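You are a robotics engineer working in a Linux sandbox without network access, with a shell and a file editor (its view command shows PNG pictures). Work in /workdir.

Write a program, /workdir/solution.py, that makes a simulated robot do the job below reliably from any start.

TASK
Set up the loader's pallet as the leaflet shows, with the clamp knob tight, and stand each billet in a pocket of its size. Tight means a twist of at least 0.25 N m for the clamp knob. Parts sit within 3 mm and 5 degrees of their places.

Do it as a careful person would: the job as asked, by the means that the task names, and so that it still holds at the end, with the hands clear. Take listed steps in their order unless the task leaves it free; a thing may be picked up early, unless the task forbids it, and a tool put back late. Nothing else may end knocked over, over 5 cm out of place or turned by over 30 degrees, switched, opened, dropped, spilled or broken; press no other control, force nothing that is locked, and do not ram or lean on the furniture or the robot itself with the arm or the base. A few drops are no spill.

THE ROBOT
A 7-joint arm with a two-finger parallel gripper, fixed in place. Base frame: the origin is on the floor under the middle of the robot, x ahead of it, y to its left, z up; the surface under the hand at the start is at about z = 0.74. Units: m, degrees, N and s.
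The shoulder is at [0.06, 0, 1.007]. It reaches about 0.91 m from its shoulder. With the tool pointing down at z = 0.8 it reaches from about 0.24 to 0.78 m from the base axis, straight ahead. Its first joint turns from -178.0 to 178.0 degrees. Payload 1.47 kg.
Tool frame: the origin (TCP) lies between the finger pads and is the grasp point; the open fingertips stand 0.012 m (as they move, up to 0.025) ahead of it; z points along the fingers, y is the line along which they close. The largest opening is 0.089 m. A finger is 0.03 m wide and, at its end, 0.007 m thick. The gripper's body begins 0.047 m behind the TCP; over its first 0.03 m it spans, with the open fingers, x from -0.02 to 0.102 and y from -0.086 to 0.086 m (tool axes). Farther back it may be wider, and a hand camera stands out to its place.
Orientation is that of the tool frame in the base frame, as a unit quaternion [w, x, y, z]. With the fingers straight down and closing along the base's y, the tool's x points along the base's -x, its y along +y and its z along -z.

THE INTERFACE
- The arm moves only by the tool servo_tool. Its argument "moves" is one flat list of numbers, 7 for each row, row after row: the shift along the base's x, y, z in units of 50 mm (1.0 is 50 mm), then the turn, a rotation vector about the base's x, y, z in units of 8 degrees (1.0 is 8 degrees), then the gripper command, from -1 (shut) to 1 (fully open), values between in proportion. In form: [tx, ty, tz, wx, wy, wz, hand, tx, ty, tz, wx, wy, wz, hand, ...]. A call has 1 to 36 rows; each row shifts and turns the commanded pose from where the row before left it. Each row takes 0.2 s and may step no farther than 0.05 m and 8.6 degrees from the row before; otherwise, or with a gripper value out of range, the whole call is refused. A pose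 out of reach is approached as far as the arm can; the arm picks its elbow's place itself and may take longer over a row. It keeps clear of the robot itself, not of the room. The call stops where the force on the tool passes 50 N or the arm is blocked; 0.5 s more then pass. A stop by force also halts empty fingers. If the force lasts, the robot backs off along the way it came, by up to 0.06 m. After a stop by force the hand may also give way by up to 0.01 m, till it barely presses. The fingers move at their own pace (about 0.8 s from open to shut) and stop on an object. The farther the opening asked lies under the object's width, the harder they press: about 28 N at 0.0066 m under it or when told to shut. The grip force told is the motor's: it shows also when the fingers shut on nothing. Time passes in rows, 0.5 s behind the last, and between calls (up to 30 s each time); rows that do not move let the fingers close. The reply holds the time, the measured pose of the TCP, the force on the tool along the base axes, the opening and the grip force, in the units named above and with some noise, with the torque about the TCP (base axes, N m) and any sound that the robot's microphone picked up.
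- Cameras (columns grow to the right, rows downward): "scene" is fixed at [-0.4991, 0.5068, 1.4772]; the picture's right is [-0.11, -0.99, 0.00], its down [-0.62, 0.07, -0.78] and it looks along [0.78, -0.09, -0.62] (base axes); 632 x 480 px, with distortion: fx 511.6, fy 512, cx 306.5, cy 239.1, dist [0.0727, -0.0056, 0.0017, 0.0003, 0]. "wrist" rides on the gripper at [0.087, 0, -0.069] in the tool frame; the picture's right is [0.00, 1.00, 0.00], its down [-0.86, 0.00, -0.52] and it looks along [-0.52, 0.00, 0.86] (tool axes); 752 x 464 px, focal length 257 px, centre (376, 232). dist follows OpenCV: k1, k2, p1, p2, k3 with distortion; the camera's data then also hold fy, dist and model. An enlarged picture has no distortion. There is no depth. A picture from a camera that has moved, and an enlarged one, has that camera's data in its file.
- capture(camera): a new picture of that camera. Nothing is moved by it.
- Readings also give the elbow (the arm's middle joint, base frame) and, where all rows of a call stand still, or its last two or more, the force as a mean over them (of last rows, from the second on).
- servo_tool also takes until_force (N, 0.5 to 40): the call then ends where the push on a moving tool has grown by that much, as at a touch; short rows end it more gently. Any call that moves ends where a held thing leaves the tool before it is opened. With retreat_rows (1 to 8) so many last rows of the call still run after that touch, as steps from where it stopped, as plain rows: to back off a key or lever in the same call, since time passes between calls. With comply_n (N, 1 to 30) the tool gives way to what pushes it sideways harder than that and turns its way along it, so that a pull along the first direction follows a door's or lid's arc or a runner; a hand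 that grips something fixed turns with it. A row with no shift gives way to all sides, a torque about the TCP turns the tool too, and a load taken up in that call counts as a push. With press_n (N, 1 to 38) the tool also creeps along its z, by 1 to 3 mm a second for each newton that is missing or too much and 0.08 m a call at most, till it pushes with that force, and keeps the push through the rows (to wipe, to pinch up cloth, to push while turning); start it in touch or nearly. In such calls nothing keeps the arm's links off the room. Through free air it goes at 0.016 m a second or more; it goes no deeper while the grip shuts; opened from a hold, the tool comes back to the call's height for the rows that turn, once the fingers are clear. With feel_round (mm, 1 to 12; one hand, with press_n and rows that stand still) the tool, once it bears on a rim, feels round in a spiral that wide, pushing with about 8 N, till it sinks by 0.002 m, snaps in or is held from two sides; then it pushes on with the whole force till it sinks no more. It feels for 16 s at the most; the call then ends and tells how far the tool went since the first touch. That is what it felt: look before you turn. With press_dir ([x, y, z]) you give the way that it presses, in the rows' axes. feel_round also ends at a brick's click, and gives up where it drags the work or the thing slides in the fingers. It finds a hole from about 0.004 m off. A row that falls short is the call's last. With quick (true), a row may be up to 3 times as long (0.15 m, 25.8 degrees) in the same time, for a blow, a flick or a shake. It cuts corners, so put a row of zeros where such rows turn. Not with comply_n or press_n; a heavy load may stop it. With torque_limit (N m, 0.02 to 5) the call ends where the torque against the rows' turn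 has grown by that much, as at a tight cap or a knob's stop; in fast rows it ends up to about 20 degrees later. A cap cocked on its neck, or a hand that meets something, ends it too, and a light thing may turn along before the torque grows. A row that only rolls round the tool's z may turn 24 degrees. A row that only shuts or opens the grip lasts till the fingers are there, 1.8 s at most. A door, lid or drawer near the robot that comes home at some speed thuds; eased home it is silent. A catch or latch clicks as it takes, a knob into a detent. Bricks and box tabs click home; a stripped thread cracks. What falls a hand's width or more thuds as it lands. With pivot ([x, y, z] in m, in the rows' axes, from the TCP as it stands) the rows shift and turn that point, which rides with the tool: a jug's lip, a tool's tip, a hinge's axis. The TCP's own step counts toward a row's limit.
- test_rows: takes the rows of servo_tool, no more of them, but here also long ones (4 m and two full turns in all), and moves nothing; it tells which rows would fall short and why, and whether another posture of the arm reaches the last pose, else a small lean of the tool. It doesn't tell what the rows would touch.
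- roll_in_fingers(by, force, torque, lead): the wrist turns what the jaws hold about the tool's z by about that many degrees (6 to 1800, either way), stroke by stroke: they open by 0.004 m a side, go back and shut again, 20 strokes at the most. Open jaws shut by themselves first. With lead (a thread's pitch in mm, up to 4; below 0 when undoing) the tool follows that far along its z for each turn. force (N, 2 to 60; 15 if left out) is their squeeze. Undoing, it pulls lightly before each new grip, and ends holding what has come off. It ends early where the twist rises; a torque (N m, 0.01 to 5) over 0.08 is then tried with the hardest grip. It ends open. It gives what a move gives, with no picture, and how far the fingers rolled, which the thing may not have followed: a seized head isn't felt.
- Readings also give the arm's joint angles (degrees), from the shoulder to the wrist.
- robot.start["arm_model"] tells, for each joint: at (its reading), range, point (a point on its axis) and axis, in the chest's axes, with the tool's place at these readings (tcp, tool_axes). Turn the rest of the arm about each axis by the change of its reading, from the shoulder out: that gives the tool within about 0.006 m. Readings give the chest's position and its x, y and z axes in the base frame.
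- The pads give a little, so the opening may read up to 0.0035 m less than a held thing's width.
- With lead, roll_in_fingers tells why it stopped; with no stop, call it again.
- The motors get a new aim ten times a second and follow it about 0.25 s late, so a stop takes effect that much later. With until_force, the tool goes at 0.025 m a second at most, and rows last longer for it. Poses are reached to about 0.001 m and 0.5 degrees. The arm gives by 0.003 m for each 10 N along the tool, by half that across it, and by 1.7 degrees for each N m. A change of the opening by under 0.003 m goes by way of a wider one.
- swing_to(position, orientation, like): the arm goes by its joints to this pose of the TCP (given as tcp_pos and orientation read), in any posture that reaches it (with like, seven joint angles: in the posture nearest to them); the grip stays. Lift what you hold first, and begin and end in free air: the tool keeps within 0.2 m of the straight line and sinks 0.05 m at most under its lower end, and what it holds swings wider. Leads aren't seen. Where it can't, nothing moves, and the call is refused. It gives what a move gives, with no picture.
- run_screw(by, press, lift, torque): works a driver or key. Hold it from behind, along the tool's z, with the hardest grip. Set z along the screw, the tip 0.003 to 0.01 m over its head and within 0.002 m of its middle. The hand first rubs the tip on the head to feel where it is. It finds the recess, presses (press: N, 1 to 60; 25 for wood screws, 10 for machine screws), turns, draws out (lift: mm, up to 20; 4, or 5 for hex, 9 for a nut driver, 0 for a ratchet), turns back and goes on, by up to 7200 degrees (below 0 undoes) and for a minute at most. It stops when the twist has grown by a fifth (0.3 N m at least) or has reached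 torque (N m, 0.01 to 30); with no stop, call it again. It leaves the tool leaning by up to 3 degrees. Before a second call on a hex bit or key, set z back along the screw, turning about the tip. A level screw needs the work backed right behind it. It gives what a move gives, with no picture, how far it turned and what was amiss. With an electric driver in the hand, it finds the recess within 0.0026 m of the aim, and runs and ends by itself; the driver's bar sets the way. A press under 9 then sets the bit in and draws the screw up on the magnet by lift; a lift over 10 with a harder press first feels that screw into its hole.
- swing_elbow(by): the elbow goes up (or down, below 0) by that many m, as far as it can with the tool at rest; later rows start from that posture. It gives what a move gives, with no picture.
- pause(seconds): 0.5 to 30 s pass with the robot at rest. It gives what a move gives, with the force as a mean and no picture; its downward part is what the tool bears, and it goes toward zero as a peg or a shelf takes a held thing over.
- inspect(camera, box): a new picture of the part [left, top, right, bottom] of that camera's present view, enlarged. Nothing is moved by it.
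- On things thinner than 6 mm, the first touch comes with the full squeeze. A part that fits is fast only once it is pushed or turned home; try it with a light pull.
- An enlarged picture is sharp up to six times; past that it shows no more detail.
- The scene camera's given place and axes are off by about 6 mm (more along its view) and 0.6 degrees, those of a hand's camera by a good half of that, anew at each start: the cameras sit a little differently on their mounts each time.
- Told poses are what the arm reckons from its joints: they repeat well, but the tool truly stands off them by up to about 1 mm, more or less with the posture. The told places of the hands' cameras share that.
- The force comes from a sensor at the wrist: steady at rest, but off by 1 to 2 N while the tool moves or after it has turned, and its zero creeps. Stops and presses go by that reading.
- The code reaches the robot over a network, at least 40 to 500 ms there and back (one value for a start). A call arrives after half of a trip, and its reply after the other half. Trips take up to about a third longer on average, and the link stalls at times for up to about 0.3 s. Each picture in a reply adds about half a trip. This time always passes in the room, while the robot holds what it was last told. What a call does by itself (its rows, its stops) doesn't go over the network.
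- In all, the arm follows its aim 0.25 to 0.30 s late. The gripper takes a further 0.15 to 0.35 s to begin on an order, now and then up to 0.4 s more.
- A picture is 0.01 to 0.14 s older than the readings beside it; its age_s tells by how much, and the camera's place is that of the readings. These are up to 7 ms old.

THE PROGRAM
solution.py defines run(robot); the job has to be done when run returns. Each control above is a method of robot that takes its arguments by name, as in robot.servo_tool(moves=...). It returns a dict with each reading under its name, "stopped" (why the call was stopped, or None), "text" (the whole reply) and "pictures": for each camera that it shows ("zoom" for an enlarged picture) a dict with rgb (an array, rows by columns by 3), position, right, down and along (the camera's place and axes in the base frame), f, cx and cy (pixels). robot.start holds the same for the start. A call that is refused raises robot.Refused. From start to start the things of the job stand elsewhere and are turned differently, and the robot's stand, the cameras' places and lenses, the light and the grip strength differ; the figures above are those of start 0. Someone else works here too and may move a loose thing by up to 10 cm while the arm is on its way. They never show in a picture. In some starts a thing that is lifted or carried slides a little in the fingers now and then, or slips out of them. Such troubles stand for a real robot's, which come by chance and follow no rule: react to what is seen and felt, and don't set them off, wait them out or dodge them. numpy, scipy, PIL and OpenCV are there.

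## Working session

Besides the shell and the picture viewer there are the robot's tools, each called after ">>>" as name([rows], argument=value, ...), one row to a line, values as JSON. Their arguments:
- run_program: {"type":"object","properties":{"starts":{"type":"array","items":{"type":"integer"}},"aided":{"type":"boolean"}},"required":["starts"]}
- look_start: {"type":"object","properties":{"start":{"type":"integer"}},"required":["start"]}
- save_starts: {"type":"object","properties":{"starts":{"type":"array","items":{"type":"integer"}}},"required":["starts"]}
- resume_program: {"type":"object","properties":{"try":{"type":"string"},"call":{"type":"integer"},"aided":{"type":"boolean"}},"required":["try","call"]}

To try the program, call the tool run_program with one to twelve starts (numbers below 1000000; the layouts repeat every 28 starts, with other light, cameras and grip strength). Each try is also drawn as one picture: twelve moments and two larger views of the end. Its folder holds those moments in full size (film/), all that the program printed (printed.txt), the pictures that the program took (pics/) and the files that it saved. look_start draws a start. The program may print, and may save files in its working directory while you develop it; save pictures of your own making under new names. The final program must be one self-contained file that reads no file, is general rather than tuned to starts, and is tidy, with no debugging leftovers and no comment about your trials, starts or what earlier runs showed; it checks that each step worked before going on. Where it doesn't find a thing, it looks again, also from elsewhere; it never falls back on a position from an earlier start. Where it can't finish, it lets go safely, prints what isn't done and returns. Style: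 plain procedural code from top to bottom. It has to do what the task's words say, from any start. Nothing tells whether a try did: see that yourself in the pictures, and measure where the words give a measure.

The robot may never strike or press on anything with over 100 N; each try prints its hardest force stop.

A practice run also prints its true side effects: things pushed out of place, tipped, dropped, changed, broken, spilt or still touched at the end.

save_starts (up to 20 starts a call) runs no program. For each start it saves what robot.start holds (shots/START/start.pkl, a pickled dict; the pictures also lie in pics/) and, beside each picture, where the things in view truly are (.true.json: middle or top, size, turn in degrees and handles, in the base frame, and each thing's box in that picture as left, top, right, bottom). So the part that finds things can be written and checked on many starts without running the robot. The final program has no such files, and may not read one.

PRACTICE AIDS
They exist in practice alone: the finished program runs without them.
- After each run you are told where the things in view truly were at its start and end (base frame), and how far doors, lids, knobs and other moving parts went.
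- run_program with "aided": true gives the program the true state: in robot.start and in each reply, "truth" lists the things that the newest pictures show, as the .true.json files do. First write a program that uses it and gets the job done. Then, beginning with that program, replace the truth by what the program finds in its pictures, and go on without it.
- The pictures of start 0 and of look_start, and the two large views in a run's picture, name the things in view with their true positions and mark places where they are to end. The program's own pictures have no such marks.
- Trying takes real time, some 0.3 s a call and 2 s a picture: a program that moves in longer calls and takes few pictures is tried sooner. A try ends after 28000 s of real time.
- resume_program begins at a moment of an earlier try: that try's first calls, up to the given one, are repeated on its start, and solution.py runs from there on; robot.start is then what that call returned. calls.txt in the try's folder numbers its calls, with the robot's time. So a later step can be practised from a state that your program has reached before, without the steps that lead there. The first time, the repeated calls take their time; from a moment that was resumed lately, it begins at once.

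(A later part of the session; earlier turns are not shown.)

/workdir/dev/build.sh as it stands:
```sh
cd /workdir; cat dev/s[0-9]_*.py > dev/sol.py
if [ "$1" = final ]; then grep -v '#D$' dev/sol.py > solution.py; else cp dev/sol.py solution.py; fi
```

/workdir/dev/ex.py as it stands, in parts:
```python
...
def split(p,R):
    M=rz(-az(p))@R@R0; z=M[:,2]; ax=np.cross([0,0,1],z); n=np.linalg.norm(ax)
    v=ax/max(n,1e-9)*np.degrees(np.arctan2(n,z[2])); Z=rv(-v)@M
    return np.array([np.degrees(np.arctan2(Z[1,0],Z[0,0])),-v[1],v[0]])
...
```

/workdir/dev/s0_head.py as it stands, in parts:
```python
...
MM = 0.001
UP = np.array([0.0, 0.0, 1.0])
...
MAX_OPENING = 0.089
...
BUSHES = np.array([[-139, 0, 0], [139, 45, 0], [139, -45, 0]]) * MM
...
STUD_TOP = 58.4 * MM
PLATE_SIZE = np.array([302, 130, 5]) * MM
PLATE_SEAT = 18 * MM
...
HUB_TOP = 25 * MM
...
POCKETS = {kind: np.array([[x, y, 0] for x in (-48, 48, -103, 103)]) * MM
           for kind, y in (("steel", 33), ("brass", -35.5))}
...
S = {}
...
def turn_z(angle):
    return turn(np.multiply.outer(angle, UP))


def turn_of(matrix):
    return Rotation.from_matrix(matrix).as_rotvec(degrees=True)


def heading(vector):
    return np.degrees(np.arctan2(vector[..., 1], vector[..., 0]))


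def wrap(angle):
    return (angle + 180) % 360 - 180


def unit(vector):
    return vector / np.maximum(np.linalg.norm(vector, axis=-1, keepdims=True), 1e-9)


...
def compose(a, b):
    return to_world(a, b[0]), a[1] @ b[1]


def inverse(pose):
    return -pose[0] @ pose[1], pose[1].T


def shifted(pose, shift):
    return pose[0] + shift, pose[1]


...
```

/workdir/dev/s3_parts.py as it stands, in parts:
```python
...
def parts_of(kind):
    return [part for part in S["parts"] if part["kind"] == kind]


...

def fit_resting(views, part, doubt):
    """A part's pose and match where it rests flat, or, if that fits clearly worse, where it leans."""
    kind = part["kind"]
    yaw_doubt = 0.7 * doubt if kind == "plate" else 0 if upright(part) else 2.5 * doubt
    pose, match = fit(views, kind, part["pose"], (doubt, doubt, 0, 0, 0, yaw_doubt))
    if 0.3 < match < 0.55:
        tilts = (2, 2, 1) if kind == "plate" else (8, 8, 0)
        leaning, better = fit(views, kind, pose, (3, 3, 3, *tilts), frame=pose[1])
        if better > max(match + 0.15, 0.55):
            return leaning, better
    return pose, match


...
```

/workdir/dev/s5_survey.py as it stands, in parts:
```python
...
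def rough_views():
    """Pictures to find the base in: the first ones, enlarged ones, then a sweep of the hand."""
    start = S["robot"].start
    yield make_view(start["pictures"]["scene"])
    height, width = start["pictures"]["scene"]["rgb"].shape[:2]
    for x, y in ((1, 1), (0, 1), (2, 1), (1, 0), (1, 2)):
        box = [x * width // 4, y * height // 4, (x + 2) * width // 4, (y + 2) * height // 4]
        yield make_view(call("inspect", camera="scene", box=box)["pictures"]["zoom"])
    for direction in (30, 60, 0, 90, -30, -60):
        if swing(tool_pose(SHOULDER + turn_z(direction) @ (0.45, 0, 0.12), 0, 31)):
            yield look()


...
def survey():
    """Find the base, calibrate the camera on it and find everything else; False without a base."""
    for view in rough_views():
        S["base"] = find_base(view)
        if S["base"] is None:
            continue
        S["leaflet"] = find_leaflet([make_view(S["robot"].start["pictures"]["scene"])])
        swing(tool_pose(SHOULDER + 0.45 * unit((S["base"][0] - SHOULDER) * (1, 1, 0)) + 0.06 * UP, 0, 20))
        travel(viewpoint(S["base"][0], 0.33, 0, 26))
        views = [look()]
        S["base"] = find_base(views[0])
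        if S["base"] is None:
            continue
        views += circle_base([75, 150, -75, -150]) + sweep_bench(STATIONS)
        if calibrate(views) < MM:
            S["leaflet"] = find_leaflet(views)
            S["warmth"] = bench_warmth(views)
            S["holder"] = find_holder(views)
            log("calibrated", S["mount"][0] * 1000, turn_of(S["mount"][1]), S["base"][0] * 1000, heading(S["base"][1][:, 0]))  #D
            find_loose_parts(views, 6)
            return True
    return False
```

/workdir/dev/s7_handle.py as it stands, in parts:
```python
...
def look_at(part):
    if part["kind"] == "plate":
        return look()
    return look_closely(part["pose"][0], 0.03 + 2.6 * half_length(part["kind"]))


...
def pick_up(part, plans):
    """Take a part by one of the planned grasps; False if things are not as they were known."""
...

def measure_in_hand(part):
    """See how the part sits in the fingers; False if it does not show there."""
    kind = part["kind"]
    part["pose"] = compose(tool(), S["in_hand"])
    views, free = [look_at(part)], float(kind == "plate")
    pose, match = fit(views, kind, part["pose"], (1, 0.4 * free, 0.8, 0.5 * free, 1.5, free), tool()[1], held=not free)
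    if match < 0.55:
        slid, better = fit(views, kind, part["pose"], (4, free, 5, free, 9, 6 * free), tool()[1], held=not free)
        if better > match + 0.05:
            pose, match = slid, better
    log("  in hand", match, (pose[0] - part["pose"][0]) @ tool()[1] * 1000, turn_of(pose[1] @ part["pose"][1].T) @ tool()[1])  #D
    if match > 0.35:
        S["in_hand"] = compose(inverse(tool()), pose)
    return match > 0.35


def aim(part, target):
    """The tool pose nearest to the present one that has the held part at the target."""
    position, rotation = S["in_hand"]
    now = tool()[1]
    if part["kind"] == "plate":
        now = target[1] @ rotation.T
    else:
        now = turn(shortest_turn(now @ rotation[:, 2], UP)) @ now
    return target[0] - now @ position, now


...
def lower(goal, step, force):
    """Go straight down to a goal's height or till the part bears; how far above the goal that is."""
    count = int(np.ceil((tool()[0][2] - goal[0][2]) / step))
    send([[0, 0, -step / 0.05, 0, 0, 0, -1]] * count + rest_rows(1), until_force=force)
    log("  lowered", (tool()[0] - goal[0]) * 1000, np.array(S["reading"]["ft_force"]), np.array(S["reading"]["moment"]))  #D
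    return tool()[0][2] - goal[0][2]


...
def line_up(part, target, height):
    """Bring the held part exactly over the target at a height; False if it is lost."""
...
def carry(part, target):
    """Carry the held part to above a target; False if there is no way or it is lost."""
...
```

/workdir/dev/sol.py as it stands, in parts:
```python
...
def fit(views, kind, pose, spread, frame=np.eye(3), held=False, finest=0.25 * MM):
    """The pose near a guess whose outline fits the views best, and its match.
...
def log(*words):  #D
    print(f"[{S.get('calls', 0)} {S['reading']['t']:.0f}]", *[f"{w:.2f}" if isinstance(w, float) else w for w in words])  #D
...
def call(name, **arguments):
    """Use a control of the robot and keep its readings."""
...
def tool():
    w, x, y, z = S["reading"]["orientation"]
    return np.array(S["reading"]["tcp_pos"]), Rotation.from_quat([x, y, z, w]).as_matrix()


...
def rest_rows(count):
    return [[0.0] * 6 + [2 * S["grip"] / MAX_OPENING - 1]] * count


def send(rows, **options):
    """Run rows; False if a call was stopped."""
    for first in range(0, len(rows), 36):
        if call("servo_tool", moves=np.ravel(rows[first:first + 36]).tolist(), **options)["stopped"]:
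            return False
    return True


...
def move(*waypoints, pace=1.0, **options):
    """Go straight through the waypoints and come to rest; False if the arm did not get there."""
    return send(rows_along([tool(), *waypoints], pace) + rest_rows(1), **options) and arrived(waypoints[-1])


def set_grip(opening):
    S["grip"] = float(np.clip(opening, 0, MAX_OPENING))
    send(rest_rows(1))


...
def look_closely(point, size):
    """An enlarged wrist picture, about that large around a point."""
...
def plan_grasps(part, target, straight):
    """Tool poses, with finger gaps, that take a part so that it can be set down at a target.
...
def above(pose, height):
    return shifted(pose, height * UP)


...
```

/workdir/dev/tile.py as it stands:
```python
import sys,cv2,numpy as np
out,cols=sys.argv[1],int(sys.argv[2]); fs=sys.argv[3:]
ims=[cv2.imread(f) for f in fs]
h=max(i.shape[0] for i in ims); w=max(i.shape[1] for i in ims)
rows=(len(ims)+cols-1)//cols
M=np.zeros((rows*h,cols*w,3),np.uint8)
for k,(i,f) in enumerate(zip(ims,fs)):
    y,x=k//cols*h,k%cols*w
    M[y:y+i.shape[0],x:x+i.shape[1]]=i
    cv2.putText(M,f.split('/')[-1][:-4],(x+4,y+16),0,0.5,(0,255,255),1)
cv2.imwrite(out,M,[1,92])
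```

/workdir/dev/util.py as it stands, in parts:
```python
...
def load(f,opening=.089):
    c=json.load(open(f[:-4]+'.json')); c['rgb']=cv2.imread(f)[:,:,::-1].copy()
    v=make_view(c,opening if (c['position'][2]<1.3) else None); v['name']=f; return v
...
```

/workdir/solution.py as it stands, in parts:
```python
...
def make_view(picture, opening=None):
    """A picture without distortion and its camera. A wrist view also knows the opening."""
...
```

View /workdir/view/a.jpg

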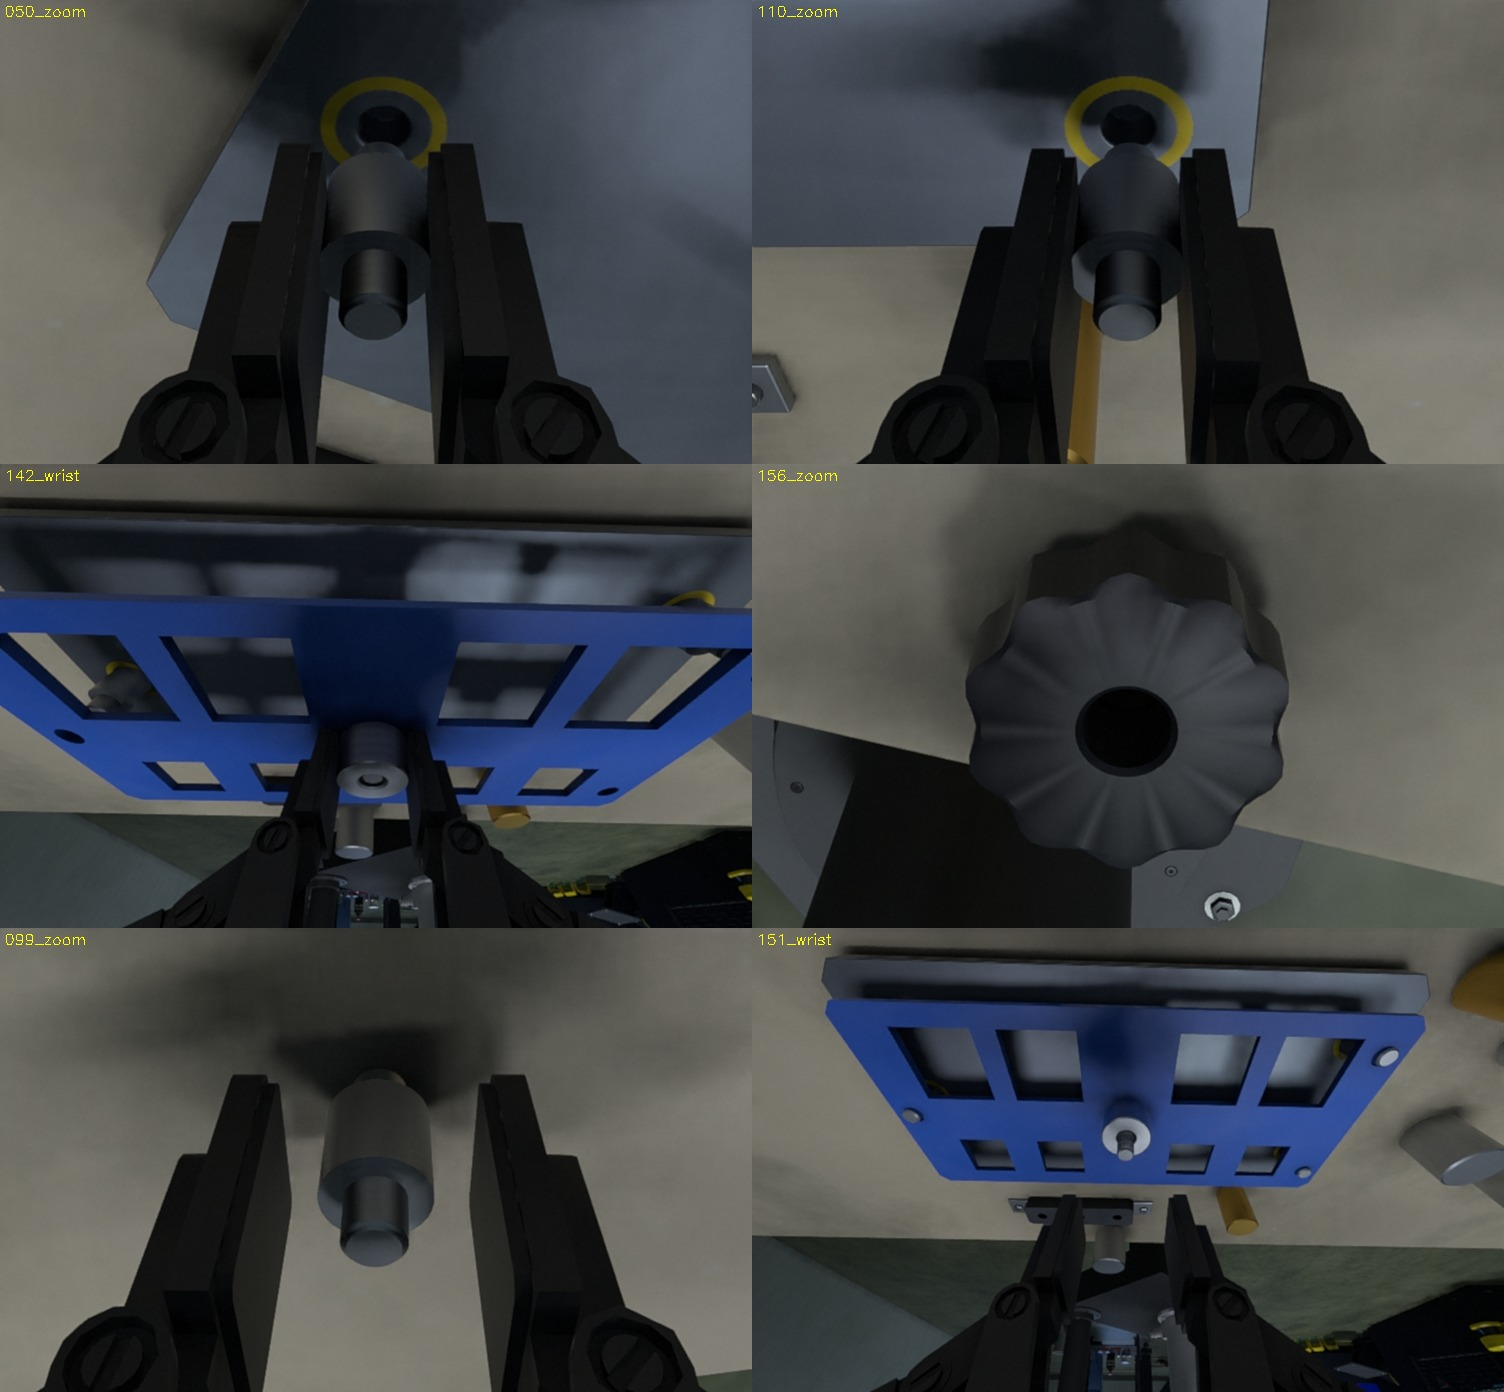

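```bash
cd /workdir && python - <<'E'
s=open('dev/s3_parts.py').read()
s=s.replace('''def fit_resting(''','''def fit_part(views, kind, pose, spread, frame=np.eye(3), held=False):
    """Like fit, for close views; these show the lobes of a knob that is the right way up."""
    if kind != "knob" or pose[1][2, 2] < 0.5:
        return fit(views, kind, pose, spread, frame, held)
    return max((fit(views, "lobes", (pose[0], pose[1] @ turn_z(yaw)), (*spread[:5], 5), frame, held)
                for yaw in (0, 12, 24)), key=lambda result: result[1])


def fit_resting(''')
s=s.replace('''    pose, match = fit(views, kind, part["pose"], (doubt''','''    pose, match = fit_part(views, kind, part["pose"], (doubt''').replace("leaning, better = fit(views","leaning, better = fit_part(views")
open('dev/s3_parts.py','w').write(s)
s=open('dev/s7_handle.py').read()
a=s.index('def measure_in_hand'); b=s.index('def aim(')
s=s[:a]+'''def measure_in_hand(part):
    """See how the part sits in the fingers; False if it does not show there."""
    kind = part["kind"]
    part["pose"] = expected = compose(tool(), S["in_hand"])
    views, flat = [look_at(part)], float(kind == "plate")
    pose, match = fit_part(views, kind, expected, (1, 0.4, 0.8, 0.5 * flat, 1.5, flat), tool()[1], not flat)
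    if match < 0.6:
        slid, better = fit_part(views, kind, expected, (4, 0.5, 5, flat, 9, 6 * flat), tool()[1], not flat)
        if better > match + 0.05:
            pose, match = slid, better
    log("  in hand", match, (pose[0] - part["pose"][0]) @ tool()[1] * 1000, turn_of(pose[1] @ part["pose"][1].T) @ tool()[1])  #D
    # One picture tells distance poorly, so a small change of distance alone is not believed.
    ray = unit(pose[0] - views[0]["camera"][0])
    pose = shifted(pose, -ray * np.clip((pose[0] - expected[0]) @ ray, -MM, MM) * (1 - flat))
    if match > 0.35:
        S["in_hand"] = compose(inverse(tool()), pose)
    return match > 0.35


'''+s[b:]
open('dev/s7_handle.py','w').write(s)
E
cat > dev/s9_run.py <<'E'
# ---------------------------------------------------------------- the job

# The leaflet's steps: the part, its seat about the base's top and the heights at which it enters something.
STEPS = ([("post", bush + 9 * MM * UP, [9 * MM]) for bush in BUSHES]
         + [("plate", PLATE_SEAT * UP, [STUD_TOP - PLATE_SEAT, 9 * MM]),
            ("knob", (PLATE_SEAT + HUB_TOP + 11 * MM) * UP, [STUD_TOP - PLATE_SEAT - HUB_TOP])]
         + [(kind, pocket + 22.5 * MM * UP, [PLATE_SEAT + PLATE_SIZE[2]]) for kind in POCKETS for pocket in POCKETS[kind]])


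def run(robot):
    import pickle  #D
    np.set_printoptions(precision=2, suppress=True, linewidth=200)  #D
    S.update(pickle.load(open('/workdir/runs/009_start5/state2.pkl','rb')))
    S.update(robot=robot, reading=robot.start, grip=MAX_OPENING, calls=124)
    for number, (kind, at, entries) in enumerate(STEPS[:4]):
        part = [p for p in parts_of(kind) if "seat" not in p][0]
        part["pose"] = compose(S["base"], (at, np.eye(3))); part["seat"] = number
    kind, at, entries = STEPS[4]; target = compose(S["base"], (at, np.eye(3)))
    part = parts_of("knob")[0]
    g=tool()
    for d in ((20,0,10),(0,20,0),(-1,0,0),(0,-.5,0),(0,0,-.5),(-10,-10,0)):
        g=shifted(g,np.array(d)*MM); move(g); e=[(tool()[0]-g[0])*1000]
        for k in range(3): call("pause",seconds=.5); e.append((tool()[0]-g[0])*1000)
        print(d,*e)
    print(pick_up(part, plan_grasps(part, target, True)), carry(part, target))
    line_up(part, target, entries[0] + 4*MM)
    goal=aim(part,target)
    lower(goal, .8*MM, 4)
    print(S["reading"]["text"])
    look_at(part)
    pickle.dump({k:v for k,v in S.items() if k not in('robot','reading')},open('state.pkl','wb'))
    for k in range(2):
        r=call("roll_in_fingers",by=360,force=15,torque=0.06,lead=1.25); print(r["text"]); log((tool()[0]-goal[0])*1000)
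        look_at(part)
E
sh dev/build.sh
```

```text
(no output)
```

>>> resume_program(try="010_start5", call=124, aided=true)

```text
start 5: the program crashed; ended at 240 s after 27 calls; force stops 0; side effects: none; picture: runs/011_start5/film.png
truly, at the start (base frame, m): support post middle [0.433, 0.264, 0.758], turned 90.0 degrees; support post middle [0.468, 0.202, 0.758], turned -75.0 degrees; support post middle [0.148, 0.532, 0.758], turned 91.0 degrees; grid plate middle [0.063, 0.708, 0.752], turned -123.0 degrees; steel billet middle [0.187, 0.354, 0.762], turned -149.0 degrees; steel billet middle [0.572, 0.333, 0.762], turned 139.0 degrees; steel billet middle [0.51, 0.282, 0.762], turned -118.0 degrees; steel billet middle [0.555, 0.174, 0.762], turned 64.0 degrees; brass billet middle [0.346, 0.325, 0.762], turned 104.0 degrees; brass billet middle [0.688, 0.33, 0.762], turned -80.0 degrees; brass billet middle [0.547, 0.398, 0.762], turned -33.0 degrees; brass billet middle [0.626, 0.36, 0.762], turned 169.0 degrees; clamp knob middle [0.265, 0.277, 0.751], turned 167.0 degrees; pallet base middle [0.35, 0.491, 0.777], turned -45.0 degrees
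truly, at the end (base frame, m): support post middle [0.48, 0.425, 0.765], turned 104.0 degrees; support post middle [0.416, 0.361, 0.765], turned -60.0 degrees; support post middle [0.251, 0.59, 0.765], turned 90.0 degrees; grid plate middle [0.35, 0.491, 0.786], turned -45.0 degrees; steel billet middle [0.187, 0.354, 0.762], turned -149.0 degrees; steel billet middle [0.572, 0.333, 0.762], turned 139.0 degrees; steel billet middle [0.51, 0.282, 0.762], turned -118.0 degrees; steel billet middle [0.555, 0.174, 0.762], turned 64.0 degrees; brass billet middle [0.346, 0.325, 0.762], turned 104.0 degrees; brass billet middle [0.688, 0.33, 0.762], turned -80.0 degrees; brass billet middle [0.547, 0.398, 0.762], turned -33.0 degrees; brass billet middle [0.626, 0.36, 0.762], turned 169.0 degrees; clamp knob middle [0.265, 0.277, 0.751], turned 167.0 degrees; pallet base middle [0.35, 0.491, 0.777], turned -45.0 degrees
(20, 0, 10) [-0.4 -0.3 -0.5] [-0.4 -0.3 -0.5] [-0.3 -0.3 -0.5] [-0.4 -0.3 -0.5]
(0, 20, 0) [0.  0.1 0.3] [0.  0.1 0.5] [0.  0.1 0.5] [0.  0.1 0.5]
(-1, 0, 0) [0.  0.7 0.3] [0.1 0.6 0.4] [0.1 0.7 0.3] [0.1 0.6 0.4]
(0, -0.5, 0) [ 0.2 -0.2 -0.3] [ 0.1 -0.2 -0.4] [ 0.2 -0.2 -0.4] [ 0.2 -0.2 -0.4]
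(0, 0, -0.5) [-0.2  0.  -0. ] [-0.2  0.   0.1] [-0.2  0.   0.1] [-0.2  0.   0.1]
(-10, -10, 0) [-0.3 -0.1 -0.3] [-0.3  0.  -0.4] [-0.3  0.  -0.4] [-0.3  0.  -0.4]
[148 236] plans knob 8 2.44 [ 6.59 -0.    0.  ] 14.00 [ 0.    0.   21.03]
Traceback (most recent call last):
  File "solution.py", line 1389, in run
    print(pick_up(part, plan_grasps(part, target, True)), carry(part, target))
          ~~~~~~~^^^^^^^^^^^^^^^^^^^^^^^^^^^^^^^^^^^^^^^
  File "solution.py", line 1237, in pick_up
    gone = neighbours_gone(part) + [part] * (not still_there(part, 2.5))
                                                 ~~~~~~~~~~~^^^^^^^^^^^
  File "solution.py", line 1192, in still_there
    pose, match = fit_resting([look_at(part)], part, doubt)
                               ~~~~~~~^^^^^^
  File "solution.py", line 1187, in look_at
    return look_closely(part["pose"][0], 0.03 + 2.6 * half_length(part["kind"]))
  File "solution.py", line 911, in look_closely
    picture = S["robot"].start["pictures"]["wrist"]
              ~~~~~~~~~~~~~~~~~~~~~~~~~~~~^^^^^^^^^
KeyError: 'wrist'
```

```bash
cd /workdir && python - <<'E'
s=open('dev/s4_motion.py').read()
s=s.replace('''    picture = S["robot"].start["pictures"]["wrist"]
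''','''    picture = S["first"]["wrist"]
''')
open('dev/s4_motion.py','w').write(s)
s=open('dev/s5_survey.py').read()
s=s.replace('''    start = S["robot"].start
    yield make_view(start["pictures"]["scene"])
    height, width = start["pictures"]["scene"]["rgb"].shape[:2]''','''    yield make_view(S["first"]["scene"])
    height, width = S["first"]["scene"]["rgb"].shape[:2]''').replace('S["robot"].start["pictures"]["scene"]','S["first"]["scene"]')
open('dev/s5_survey.py','w').write(s)
s=open('dev/s9_run.py').read()
a=s.index("    g=tool()"); b=s.index("    print(pick_up")
s=s[:a]+"    S['first']=call('capture',camera='wrist')['pictures']\n"+s[b:]
open('dev/s9_run.py','w').write(s)
E
sh dev/build.sh; wc -l solution.py
```

```text
1393 solution.py
```

>>> resume_program(try="010_start5", call=124, aided=true)

```text
start 5: the program ran to its end; ended at 337 s after 26 calls; force stops 0; side effects: none; picture: runs/012_start5/film.png
truly, at the start (base frame, m): support post middle [0.433, 0.264, 0.758], turned 90.0 degrees; support post middle [0.468, 0.202, 0.758], turned -75.0 degrees; support post middle [0.148, 0.532, 0.758], turned 91.0 degrees; grid plate middle [0.063, 0.708, 0.752], turned -123.0 degrees; steel billet middle [0.187, 0.354, 0.762], turned -149.0 degrees; steel billet middle [0.572, 0.333, 0.762], turned 139.0 degrees; steel billet middle [0.51, 0.282, 0.762], turned -118.0 degrees; steel billet middle [0.555, 0.174, 0.762], turned 64.0 degrees; brass billet middle [0.346, 0.325, 0.762], turned 104.0 degrees; brass billet middle [0.688, 0.33, 0.762], turned -80.0 degrees; brass billet middle [0.547, 0.398, 0.762], turned -33.0 degrees; brass billet middle [0.626, 0.36, 0.762], turned 169.0 degrees; clamp knob middle [0.265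, 0.277, 0.751], turned 167.0 degrees; pallet base middle [0.35, 0.491, 0.777], turned -45.0 degrees
truly, at the end (base frame, m): support post middle [0.48, 0.425, 0.765], turned 104.0 degrees; support post middle [0.416, 0.361, 0.765], turned -60.0 degrees; support post middle [0.251, 0.59, 0.765], turned 90.0 degrees; grid plate middle [0.35, 0.491, 0.786], turned -45.0 degrees; steel billet middle [0.187, 0.354, 0.762], turned -149.0 degrees; steel billet middle [0.572, 0.333, 0.762], turned 139.0 degrees; steel billet middle [0.51, 0.282, 0.762], turned -118.0 degrees; steel billet middle [0.555, 0.174, 0.762], turned 64.0 degrees; brass billet middle [0.346, 0.325, 0.762], turned 104.0 degrees; brass billet middle [0.688, 0.33, 0.762], turned -80.0 degrees; brass billet middle [0.547, 0.398, 0.762], turned -33.0 degrees; brass billet middle [0.626, 0.36, 0.762], turned 169.0 degrees; clamp knob middle [0.35, 0.491, 0.816], turned -161.0 degrees; pallet base middle [0.35, 0.491, 0.777], turned -45.0 degrees; leaflet middle [0.47, 0.778, 0.873], turned -63.0 degrees
[125 206] plans knob 8 2.44 [ 6.59 -0.    0.  ] 14.00 [ 0.    0.   21.03]
[129 209]   seen knob 0.89 [-0.03  0.87  0.  ]
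[132 215]   seen knob 0.83 [-0.38 -0.09  0.  ]
[135 220]   shut 39.60 27.80 [ 0.  -0.4 -0.5]
True True
[141 228]   in hand 0.83 [ 0.34 -0.32 -0.59] [ 0.05  0.04 -0.44]
[144 236]    servo_tool stopped: stopped in row 15: the force on the tool changed by as much as was asked; the commanded pose now lies on the row's line, as far along as the tool got 
[145 236]   lowered [0.08 0.17 8.52] [ 0.3 -0.4 -0.1] [ 0.02  0.04 -0.01]
t: 235.7
tcp_pos: [0.3496, 0.4906, 0.8412]
orientation: [0.0, 0.868, 0.496, 0.003]
ft_force: [0.3, -0.4, -0.1]
moment: [0.02, 0.04, -0.01]
opening: 0.0396
finger_force: 28.2
joint angles: [53.0, 26.9, 7.5, 102.7, -4.6, 50.4, 3.0]
elbow: [0.162, 0.1469, 1.2452]
joints allow a turn about the tool's z of: [210.0, -210.0]
chest position: [-0.0001, 0.0001, 1.007]
chest axes: [[1.0, 0.0, 0.0], [0.0, 1.0, 0.0], [0.0, 0.0, 1.0]]
stopped in row 15: the force on the tool changed by as much as was asked; the commanded pose now lies on the row's line, as far along as the tool got
t: 266.4
tcp_pos: [0.3497, 0.4909, 0.8401]
orientation: [-0.002, -0.502, 0.865, 0.0]
ft_force: [1.1, -0.7, -0.5]
mean force: [0.67, -0.48, -0.59]
moment: [0.11, 0.15, 0.0]
opening: 0.0583
finger_force: 0.1
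joint angles: [75.5, 28.5, -18.5, 101.8, 11.2, 51.8, 171.8]
elbow: [0.1221, 0.1731, 1.241]
chest position: [-0.0001, 0.0001, 1.007]
chest axes: [[1.0, 0.0, 0.0], [0.0, 1.0, 0.0], [0.0, 0.0, 1.0]]
fingers rolled: 360.0
strokes: 4
[147 266] [0.18 0.47 7.42]
t: 337.0
tcp_pos: [0.3496, 0.491, 0.8397]
orientation: [-0.001, 0.392, 0.92, 0.002]
ft_force: [0.4, -0.7, -0.2]
mean force: [0.38, -0.66, -0.24]
moment: [0.12, 0.06, 0.0]
opening: 0.0583
finger_force: 0.1
joint angles: [34.7, 30.1, 28.6, 102.1, -17.6, 52.0, -63.0]
elbow: [0.1991, 0.127, 1.237]
chest position: [-0.0001, 0.0001, 1.007]
chest axes: [[1.0, 0.0, 0.0], [0.0, 1.0, 0.0], [0.0, 0.0, 1.0]]
fingers rolled: 342.0
strokes: 7
[149 337] [0.08 0.57 7.02]
```

```bash
cd /workdir/runs/012_start5 && ls pics | grep png | tr '\n' ' '; cat calls.txt | tail -8; cd pics; python ../../../dev/tile.py /workdir/view/a.jpg 2 $(ls *zoom.png | tail -4)
```

```text
153_wrist.png 156_wrist.png 157_zoom.png 161_zoom.png 171_zoom.png 176_zoom.png 179_zoom.png 182_zoom.png 143 230.8 s servo_tool
144 232.0 s servo_tool
145 235.7 s servo_tool
146 236.0 s inspect
147 266.4 s roll_in_fingers
148 266.7 s inspect
149 337.0 s roll_in_fingers
150 337.2 s inspect
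```

View /workdir/view/a.jpg

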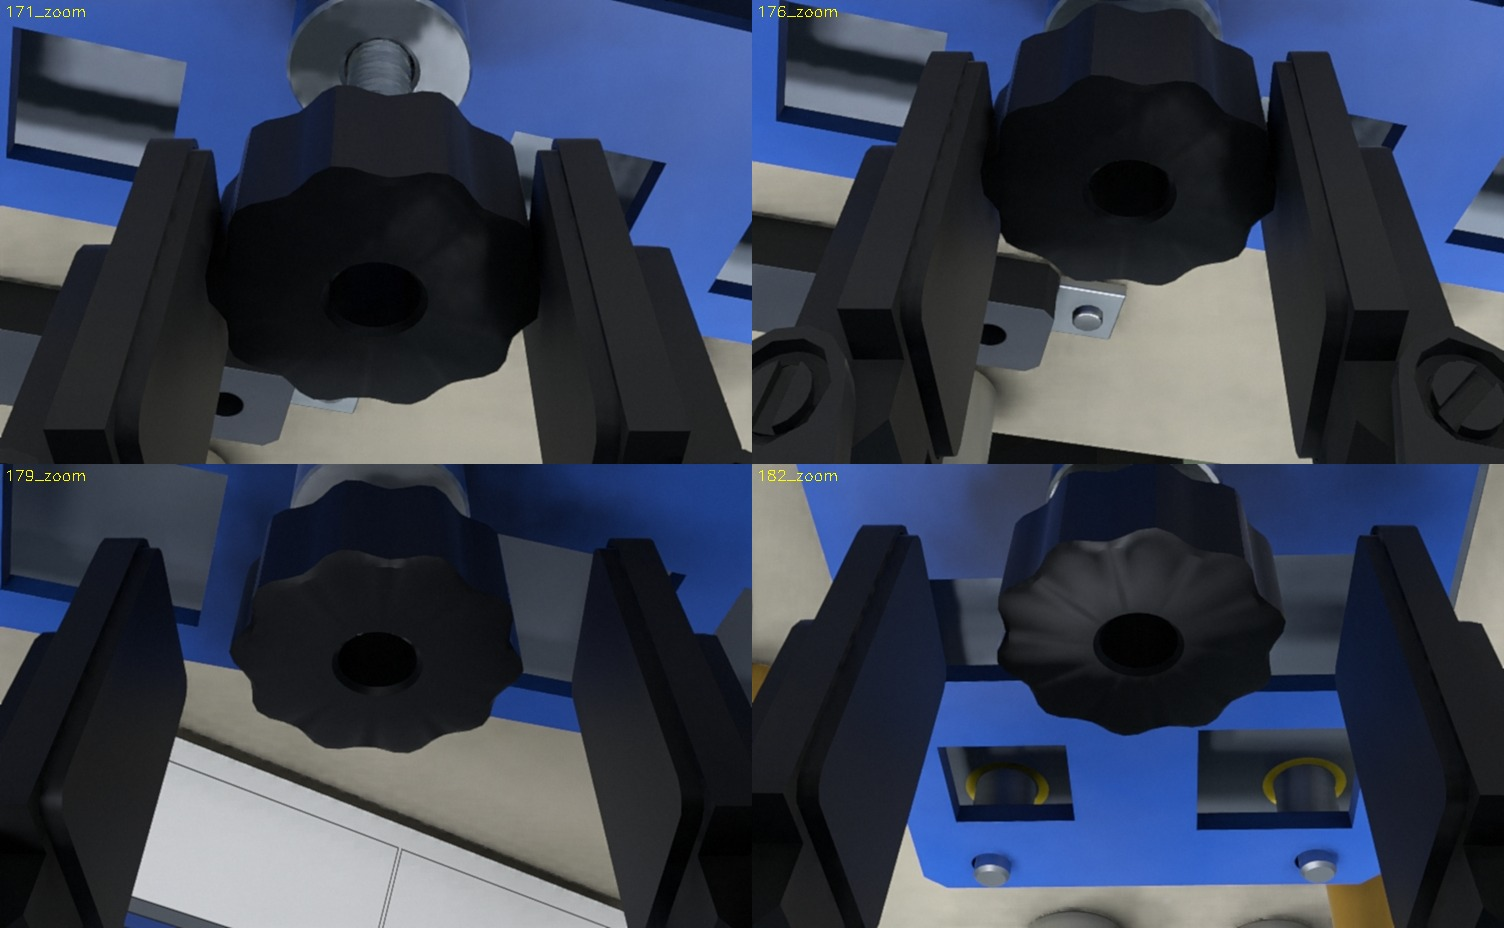

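```bash
cd /workdir && python - <<'E'
s=open('dev/s9_run.py').read()
a=s.index("    S.update(pickle.load")
s=s[:a]+'''    S.update(pickle.load(open('/workdir/runs/012_start5/state.pkl','rb')))
    S.update(robot=robot, reading=robot.start, calls=150)
    kind, at, entries = STEPS[4]; target = compose(S["base"], (at, np.eye(3)))
    part = parts_of("knob")[0]; part["pose"]=target
    def see():
        v=look_closely(target[0],.08); p,m=fit_part([v],"knob",above(target,.003),(.5,.5,3,0,0,0)); log("knob",m,(p[0]-target[0])*1000,heading(p[1][:,0])%36,[(t['centre'],t['yaw']) for t in S['truth'] if 'knob' in t['name']])
    see()
    for k in range(3):
        r=call("roll_in_fingers",by=1080,force=15,torque=0.35,lead=1.25); log(r["tcp_pos"],r["joint angles"],r["moment"],r["text"].split("chest axes")[1].split("\\n",1)[1], list(r.keys()) if k==0 else '')
        see()
'''
open('dev/s9_run.py','w').write(s)
E
sh dev/build.sh
```

```text
(no output)
```

>>> resume_program(try="012_start5", call=150, aided=true)

```text
start 5: the program ran to its end; ended at 459 s after 7 calls; force stops 0; side effects: none; picture: runs/013_start5/film.png
truly, at the start (base frame, m): support post middle [0.433, 0.264, 0.758], turned 90.0 degrees; support post middle [0.468, 0.202, 0.758], turned -75.0 degrees; support post middle [0.148, 0.532, 0.758], turned 91.0 degrees; grid plate middle [0.063, 0.708, 0.752], turned -123.0 degrees; steel billet middle [0.187, 0.354, 0.762], turned -149.0 degrees; steel billet middle [0.572, 0.333, 0.762], turned 139.0 degrees; steel billet middle [0.51, 0.282, 0.762], turned -118.0 degrees; steel billet middle [0.555, 0.174, 0.762], turned 64.0 degrees; brass billet middle [0.346, 0.325, 0.762], turned 104.0 degrees; brass billet middle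 [0.688, 0.33, 0.762], turned -80.0 degrees; brass billet middle [0.547, 0.398, 0.762], turned -33.0 degrees; brass billet middle [0.626, 0.36, 0.762], turned 169.0 degrees; clamp knob middle [0.265, 0.277, 0.751], turned 167.0 degrees; pallet base middle [0.35, 0.491, 0.777], turned -45.0 degrees
truly, at the end (base frame, m): support post middle [0.251, 0.589, 0.765], turned 90.0 degrees; grid plate middle [0.35, 0.491, 0.786], turned -45.0 degrees; steel billet middle [0.187, 0.354, 0.762], turned -149.0 degrees; brass billet middle [0.346, 0.325, 0.762], turned 104.0 degrees; brass billet middle [0.688, 0.33, 0.762], turned -80.0 degrees; brass billet middle [0.547, 0.398, 0.762], turned -33.0 degrees; brass billet middle [0.626, 0.36, 0.762], turned 169.0 degrees; clamp knob middle [0.35, 0.491, 0.81], turned 148.0 degrees; pallet base middle [0.35, 0.491, 0.777], turned -45.0 degrees; leaflet middle [0.47, 0.778, 0.873], turned -63.0 degrees
[151 337] knob 0.91 [0.34 0.44 5.78] 19.26 [([0.35, 0.491, 0.816], -161.0)]
[152 406] [0.3494, 0.4907, 0.8363] [65.2, 26.7, -6.5, 104.0, 4.1, 48.3, 102.6] [-0.03, 0.09, 0.0] fingers rolled: 1080.0
strokes: 7 ['stopped', 'text', 't', 'tcp_pos', 'orientation', 'ft_force', 'mean force', 'moment', 'opening', 'finger_force', 'joint angles', 'elbow', 'chest position', 'chest axes', 'fingers rolled', 'strokes', 'truth', 'pictures']
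[153 406] knob 0.86 [0.11 0.54 0.72] 18.88 [([0.35, 0.491, 0.812], -161.0)]
[153 446]    roll_in_fingers stopped: the twist at the wrist rose to the torque asked for 
[154 446] [0.3497, 0.4905, 0.8347] [62.2, 26.7, -3.4, 104.2, 3.0, 47.9, 98.3] [0.05, 0.06, 0.0] fingers rolled: 389.0
strokes: 4
stopped: the twist at the wrist rose to the torque asked for 
[155 446] knob 0.86 [-0.15  0.44 -0.58] 8.32 [([0.35, 0.491, 0.81], 152.0)]
[155 459]    roll_in_fingers stopped: the twist at the wrist rose to the torque asked for 
[156 459] [0.3498, 0.4906, 0.8347] [62.3, 27.0, -3.5, 103.6, 3.2, 48.6, 100.4] [0.03, 0.05, 0.0] fingers rolled: 0.0
strokes: 2
stopped: the twist at the wrist rose to the torque asked for 
[157 459] knob 0.85 [ 0.04  0.35 -0.56] 4.69 [([0.35, 0.491, 0.81], 148.0)]
```

```bash
cd /workdir && python - <<'E'
s=open('dev/s9_run.py').read()
a=s.index("    see()\n    for")
s=s[:a]+'''    set_grip(0); send(rest_rows(2)); log(S["reading"]["moment"], S["reading"]["opening"])
    y0=heading(tool()[1][:,0])
    for k in range(16):
        r=call("servo_tool",moves=[0,0,0,0,0,-(1.5 if k<6 else 4)/8,-1]+[0]*6+[-1]); print(round(wrap(heading(tool()[1][:,0])-y0),1), r["moment"], r["opening"], r["text"].split("chest axes")[1].split("\\n",1)[1:])
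    set_grip(.06); see()
'''
open('dev/s9_run.py','w').write(s)
E
sh dev/build.sh
```

```text
(no output)
```

>>> resume_program(try="013_start5", call=155, aided=true)

```text
start 5: the program ran to its end; ended at 472 s after 20 calls; force stops 0; side effects: none; picture: runs/014_start5/film.png
truly, at the start (base frame, m): support post middle [0.433, 0.264, 0.758], turned 90.0 degrees; support post middle [0.468, 0.202, 0.758], turned -75.0 degrees; support post middle [0.148, 0.532, 0.758], turned 91.0 degrees; grid plate middle [0.063, 0.708, 0.752], turned -123.0 degrees; steel billet middle [0.187, 0.354, 0.762], turned -149.0 degrees; steel billet middle [0.572, 0.333, 0.762], turned 139.0 degrees; steel billet middle [0.51, 0.282, 0.762], turned -118.0 degrees; steel billet middle [0.555, 0.174, 0.762], turned 64.0 degrees; brass billet middle [0.346, 0.325, 0.762], turned 104.0 degrees; brass billet middle [0.688, 0.33, 0.762], turned -80.0 degrees; brass billet middle [0.547, 0.398, 0.762], turned -33.0 degrees; brass billet middle [0.626, 0.36, 0.762], turned 169.0 degrees; clamp knob middle [0.265, 0.277, 0.751], turned 167.0 degrees; pallet base middle [0.35, 0.491, 0.777], turned -45.0 degrees
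truly, at the end (base frame, m): support post middle [0.48, 0.425, 0.765], turned 104.0 degrees; support post middle [0.251, 0.589, 0.765], turned 90.0 degrees; grid plate middle [0.35, 0.491, 0.786], turned -45.0 degrees; steel billet middle [0.187, 0.354, 0.762], turned -149.0 degrees; brass billet middle [0.346, 0.325, 0.762], turned 104.0 degrees; brass billet middle [0.688, 0.33, 0.762], turned -80.0 degrees; brass billet middle [0.547, 0.398, 0.762], turned -33.0 degrees; brass billet middle [0.626, 0.36, 0.762], turned 169.0 degrees; clamp knob middle [0.35, 0.491, 0.81], turned 138.0 degrees; pallet base middle [0.35, 0.491, 0.777], turned -45.0 degrees; leaflet middle [0.47, 0.778, 0.873], turned -63.0 degrees
[152 449] [-0.28, 0.21, 0.04] 0.04
-1.0 [0.07, -0.13, 0.31] 0.0396 []
-2.5 [-0.2, 0.23, 0.32] 0.0396 []
-3.9 [0.16, -0.08, 0.3] 0.0396 []
-5.3 [-0.11, 0.08, 0.38] 0.0396 []
-6.9 [-0.18, 0.25, 0.29] 0.0396 []
-8.4 [0.07, -0.14, 0.31] 0.0396 []
-12.2 [-0.15, 0.23, 0.5] 0.0396 []
-16.0 [0.07, 0.01, 0.42] 0.0396 []
-20.5 [-0.04, 0.11, 0.29] 0.04 []
-24.4 [-0.04, 0.21, 0.2] 0.04 []
-28.7 [-0.07, 0.18, 0.16] 0.0396 []
-32.4 [-0.02, 0.12, 0.26] 0.0396 []
-36.4 [0.07, 0.03, 0.29] 0.0396 []
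-40.4 [0.0, -0.1, 0.26] 0.0396 []
-44.6 [0.0, -0.04, 0.31] 0.04 []
-48.6 [0.0, 0.17, 0.28] 0.04 []
[170 472] knob 0.86 [-0.02  0.55 -0.87] 29.92 [([0.35, 0.491, 0.81], 138.0)]
```

```bash
cd /workdir && python - <<'E'
s=open('dev/s9_run.py').read()
a=s.index("    set_grip(0); send")
s=s[:a]+'''    for tq in (.35,.45,.45,.55,.7,.9):
        r=call("roll_in_fingers",by=90,force=20,torque=tq,lead=1.25); log(tq,r["tcp_pos"],r["text"].split("chest axes")[1].split("\\n")[1:])
        see()
'''
open('dev/s9_run.py','w').write(s)
E
sh dev/build.sh
```

```text
(no output)
```

>>> resume_program(try="013_start5", call=155, aided=true)

```text
start 5: the program ran to its end; ended at 544 s after 12 calls; force stops 0; side effects: none; picture: runs/015_start5/film.png
truly, at the start (base frame, m): support post middle [0.433, 0.264, 0.758], turned 90.0 degrees; support post middle [0.468, 0.202, 0.758], turned -75.0 degrees; support post middle [0.148, 0.532, 0.758], turned 91.0 degrees; grid plate middle [0.063, 0.708, 0.752], turned -123.0 degrees; steel billet middle [0.187, 0.354, 0.762], turned -149.0 degrees; steel billet middle [0.572, 0.333, 0.762], turned 139.0 degrees; steel billet middle [0.51, 0.282, 0.762], turned -118.0 degrees; steel billet middle [0.555, 0.174, 0.762], turned 64.0 degrees; brass billet middle [0.346, 0.325, 0.762], turned 104.0 degrees; brass billet middle [0.688, 0.33, 0.762], turned -80.0 degrees; brass billet middle [0.547, 0.398, 0.762], turned -33.0 degrees; brass billet middle [0.626, 0.36, 0.762], turned 169.0 degrees; clamp knob middle [0.265, 0.277, 0.751], turned 167.0 degrees; pallet base middle [0.35, 0.491, 0.777], turned -45.0 degrees
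truly, at the end (base frame, m): support post middle [0.48, 0.425, 0.765], turned 104.0 degrees; support post middle [0.251, 0.589, 0.765], turned 90.0 degrees; grid plate middle [0.349, 0.49, 0.786], turned -45.0 degrees; steel billet middle [0.187, 0.354, 0.762], turned -149.0 degrees; brass billet middle [0.346, 0.325, 0.762], turned 104.0 degrees; brass billet middle [0.688, 0.33, 0.762], turned -80.0 degrees; brass billet middle [0.547, 0.398, 0.762], turned -33.0 degrees; brass billet middle [0.626, 0.36, 0.762], turned 169.0 degrees; clamp knob middle [0.35, 0.491, 0.81], turned 135.0 degrees; pallet base middle [0.35, 0.491, 0.777], turned -45.0 degrees; leaflet middle [0.47, 0.778, 0.873], turned -63.0 degrees
[150 458]    roll_in_fingers stopped: the twist at the wrist rose to the torque asked for 
[151 458] 0.35 [0.3498, 0.4907, 0.8346] ['fingers rolled: 1.0', 'strokes: 2', 'stopped: the twist at the wrist rose to the torque asked for']
[152 458] knob 0.84 [-0.1   0.57 -0.76] 4.29 [([0.35, 0.491, 0.81], 148.0)]
[152 472]    roll_in_fingers stopped: the twist at the wrist rose to the torque asked for 
[153 472] 0.45 [0.3499, 0.4908, 0.8346] ['fingers rolled: 1.0', 'strokes: 2', 'stopped: the twist at the wrist rose to the torque asked for']
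[154 472] knob 0.85 [-0.16  0.73 -0.58] 32.06 [([0.35, 0.491, 0.81], 140.0)]
[154 485]    roll_in_fingers stopped: the twist at the wrist rose to the torque asked for 
[155 485] 0.45 [0.3498, 0.4908, 0.8344] ['fingers rolled: 1.0', 'strokes: 2', 'stopped: the twist at the wrist rose to the torque asked for']
[156 485] knob 0.87 [-0.21  0.66 -0.93] 29.79 [([0.35, 0.491, 0.81], 138.0)]
[157 503] 0.55 [0.3502, 0.4903, 0.8341] ['fingers rolled: 90.0', 'strokes: 2']
[158 503] knob 0.82 [ 0.01  0.48 -0.82] 28.67 [([0.35, 0.491, 0.81], 137.0)]
[159 519] 0.70 [0.35, 0.4899, 0.8343] ['fingers rolled: 90.0', 'strokes: 2']
[160 519] knob 0.85 [ 0.24  0.43 -0.71] 27.71 [([0.35, 0.491, 0.81], 136.0)]
[161 543] 0.90 [0.3497, 0.4905, 0.8341] ['fingers rolled: 90.0', 'strokes: 2']
[162 543] knob 0.83 [ 0.03  0.61 -0.63] 26.95 [([0.35, 0.491, 0.81], 135.0)]
```

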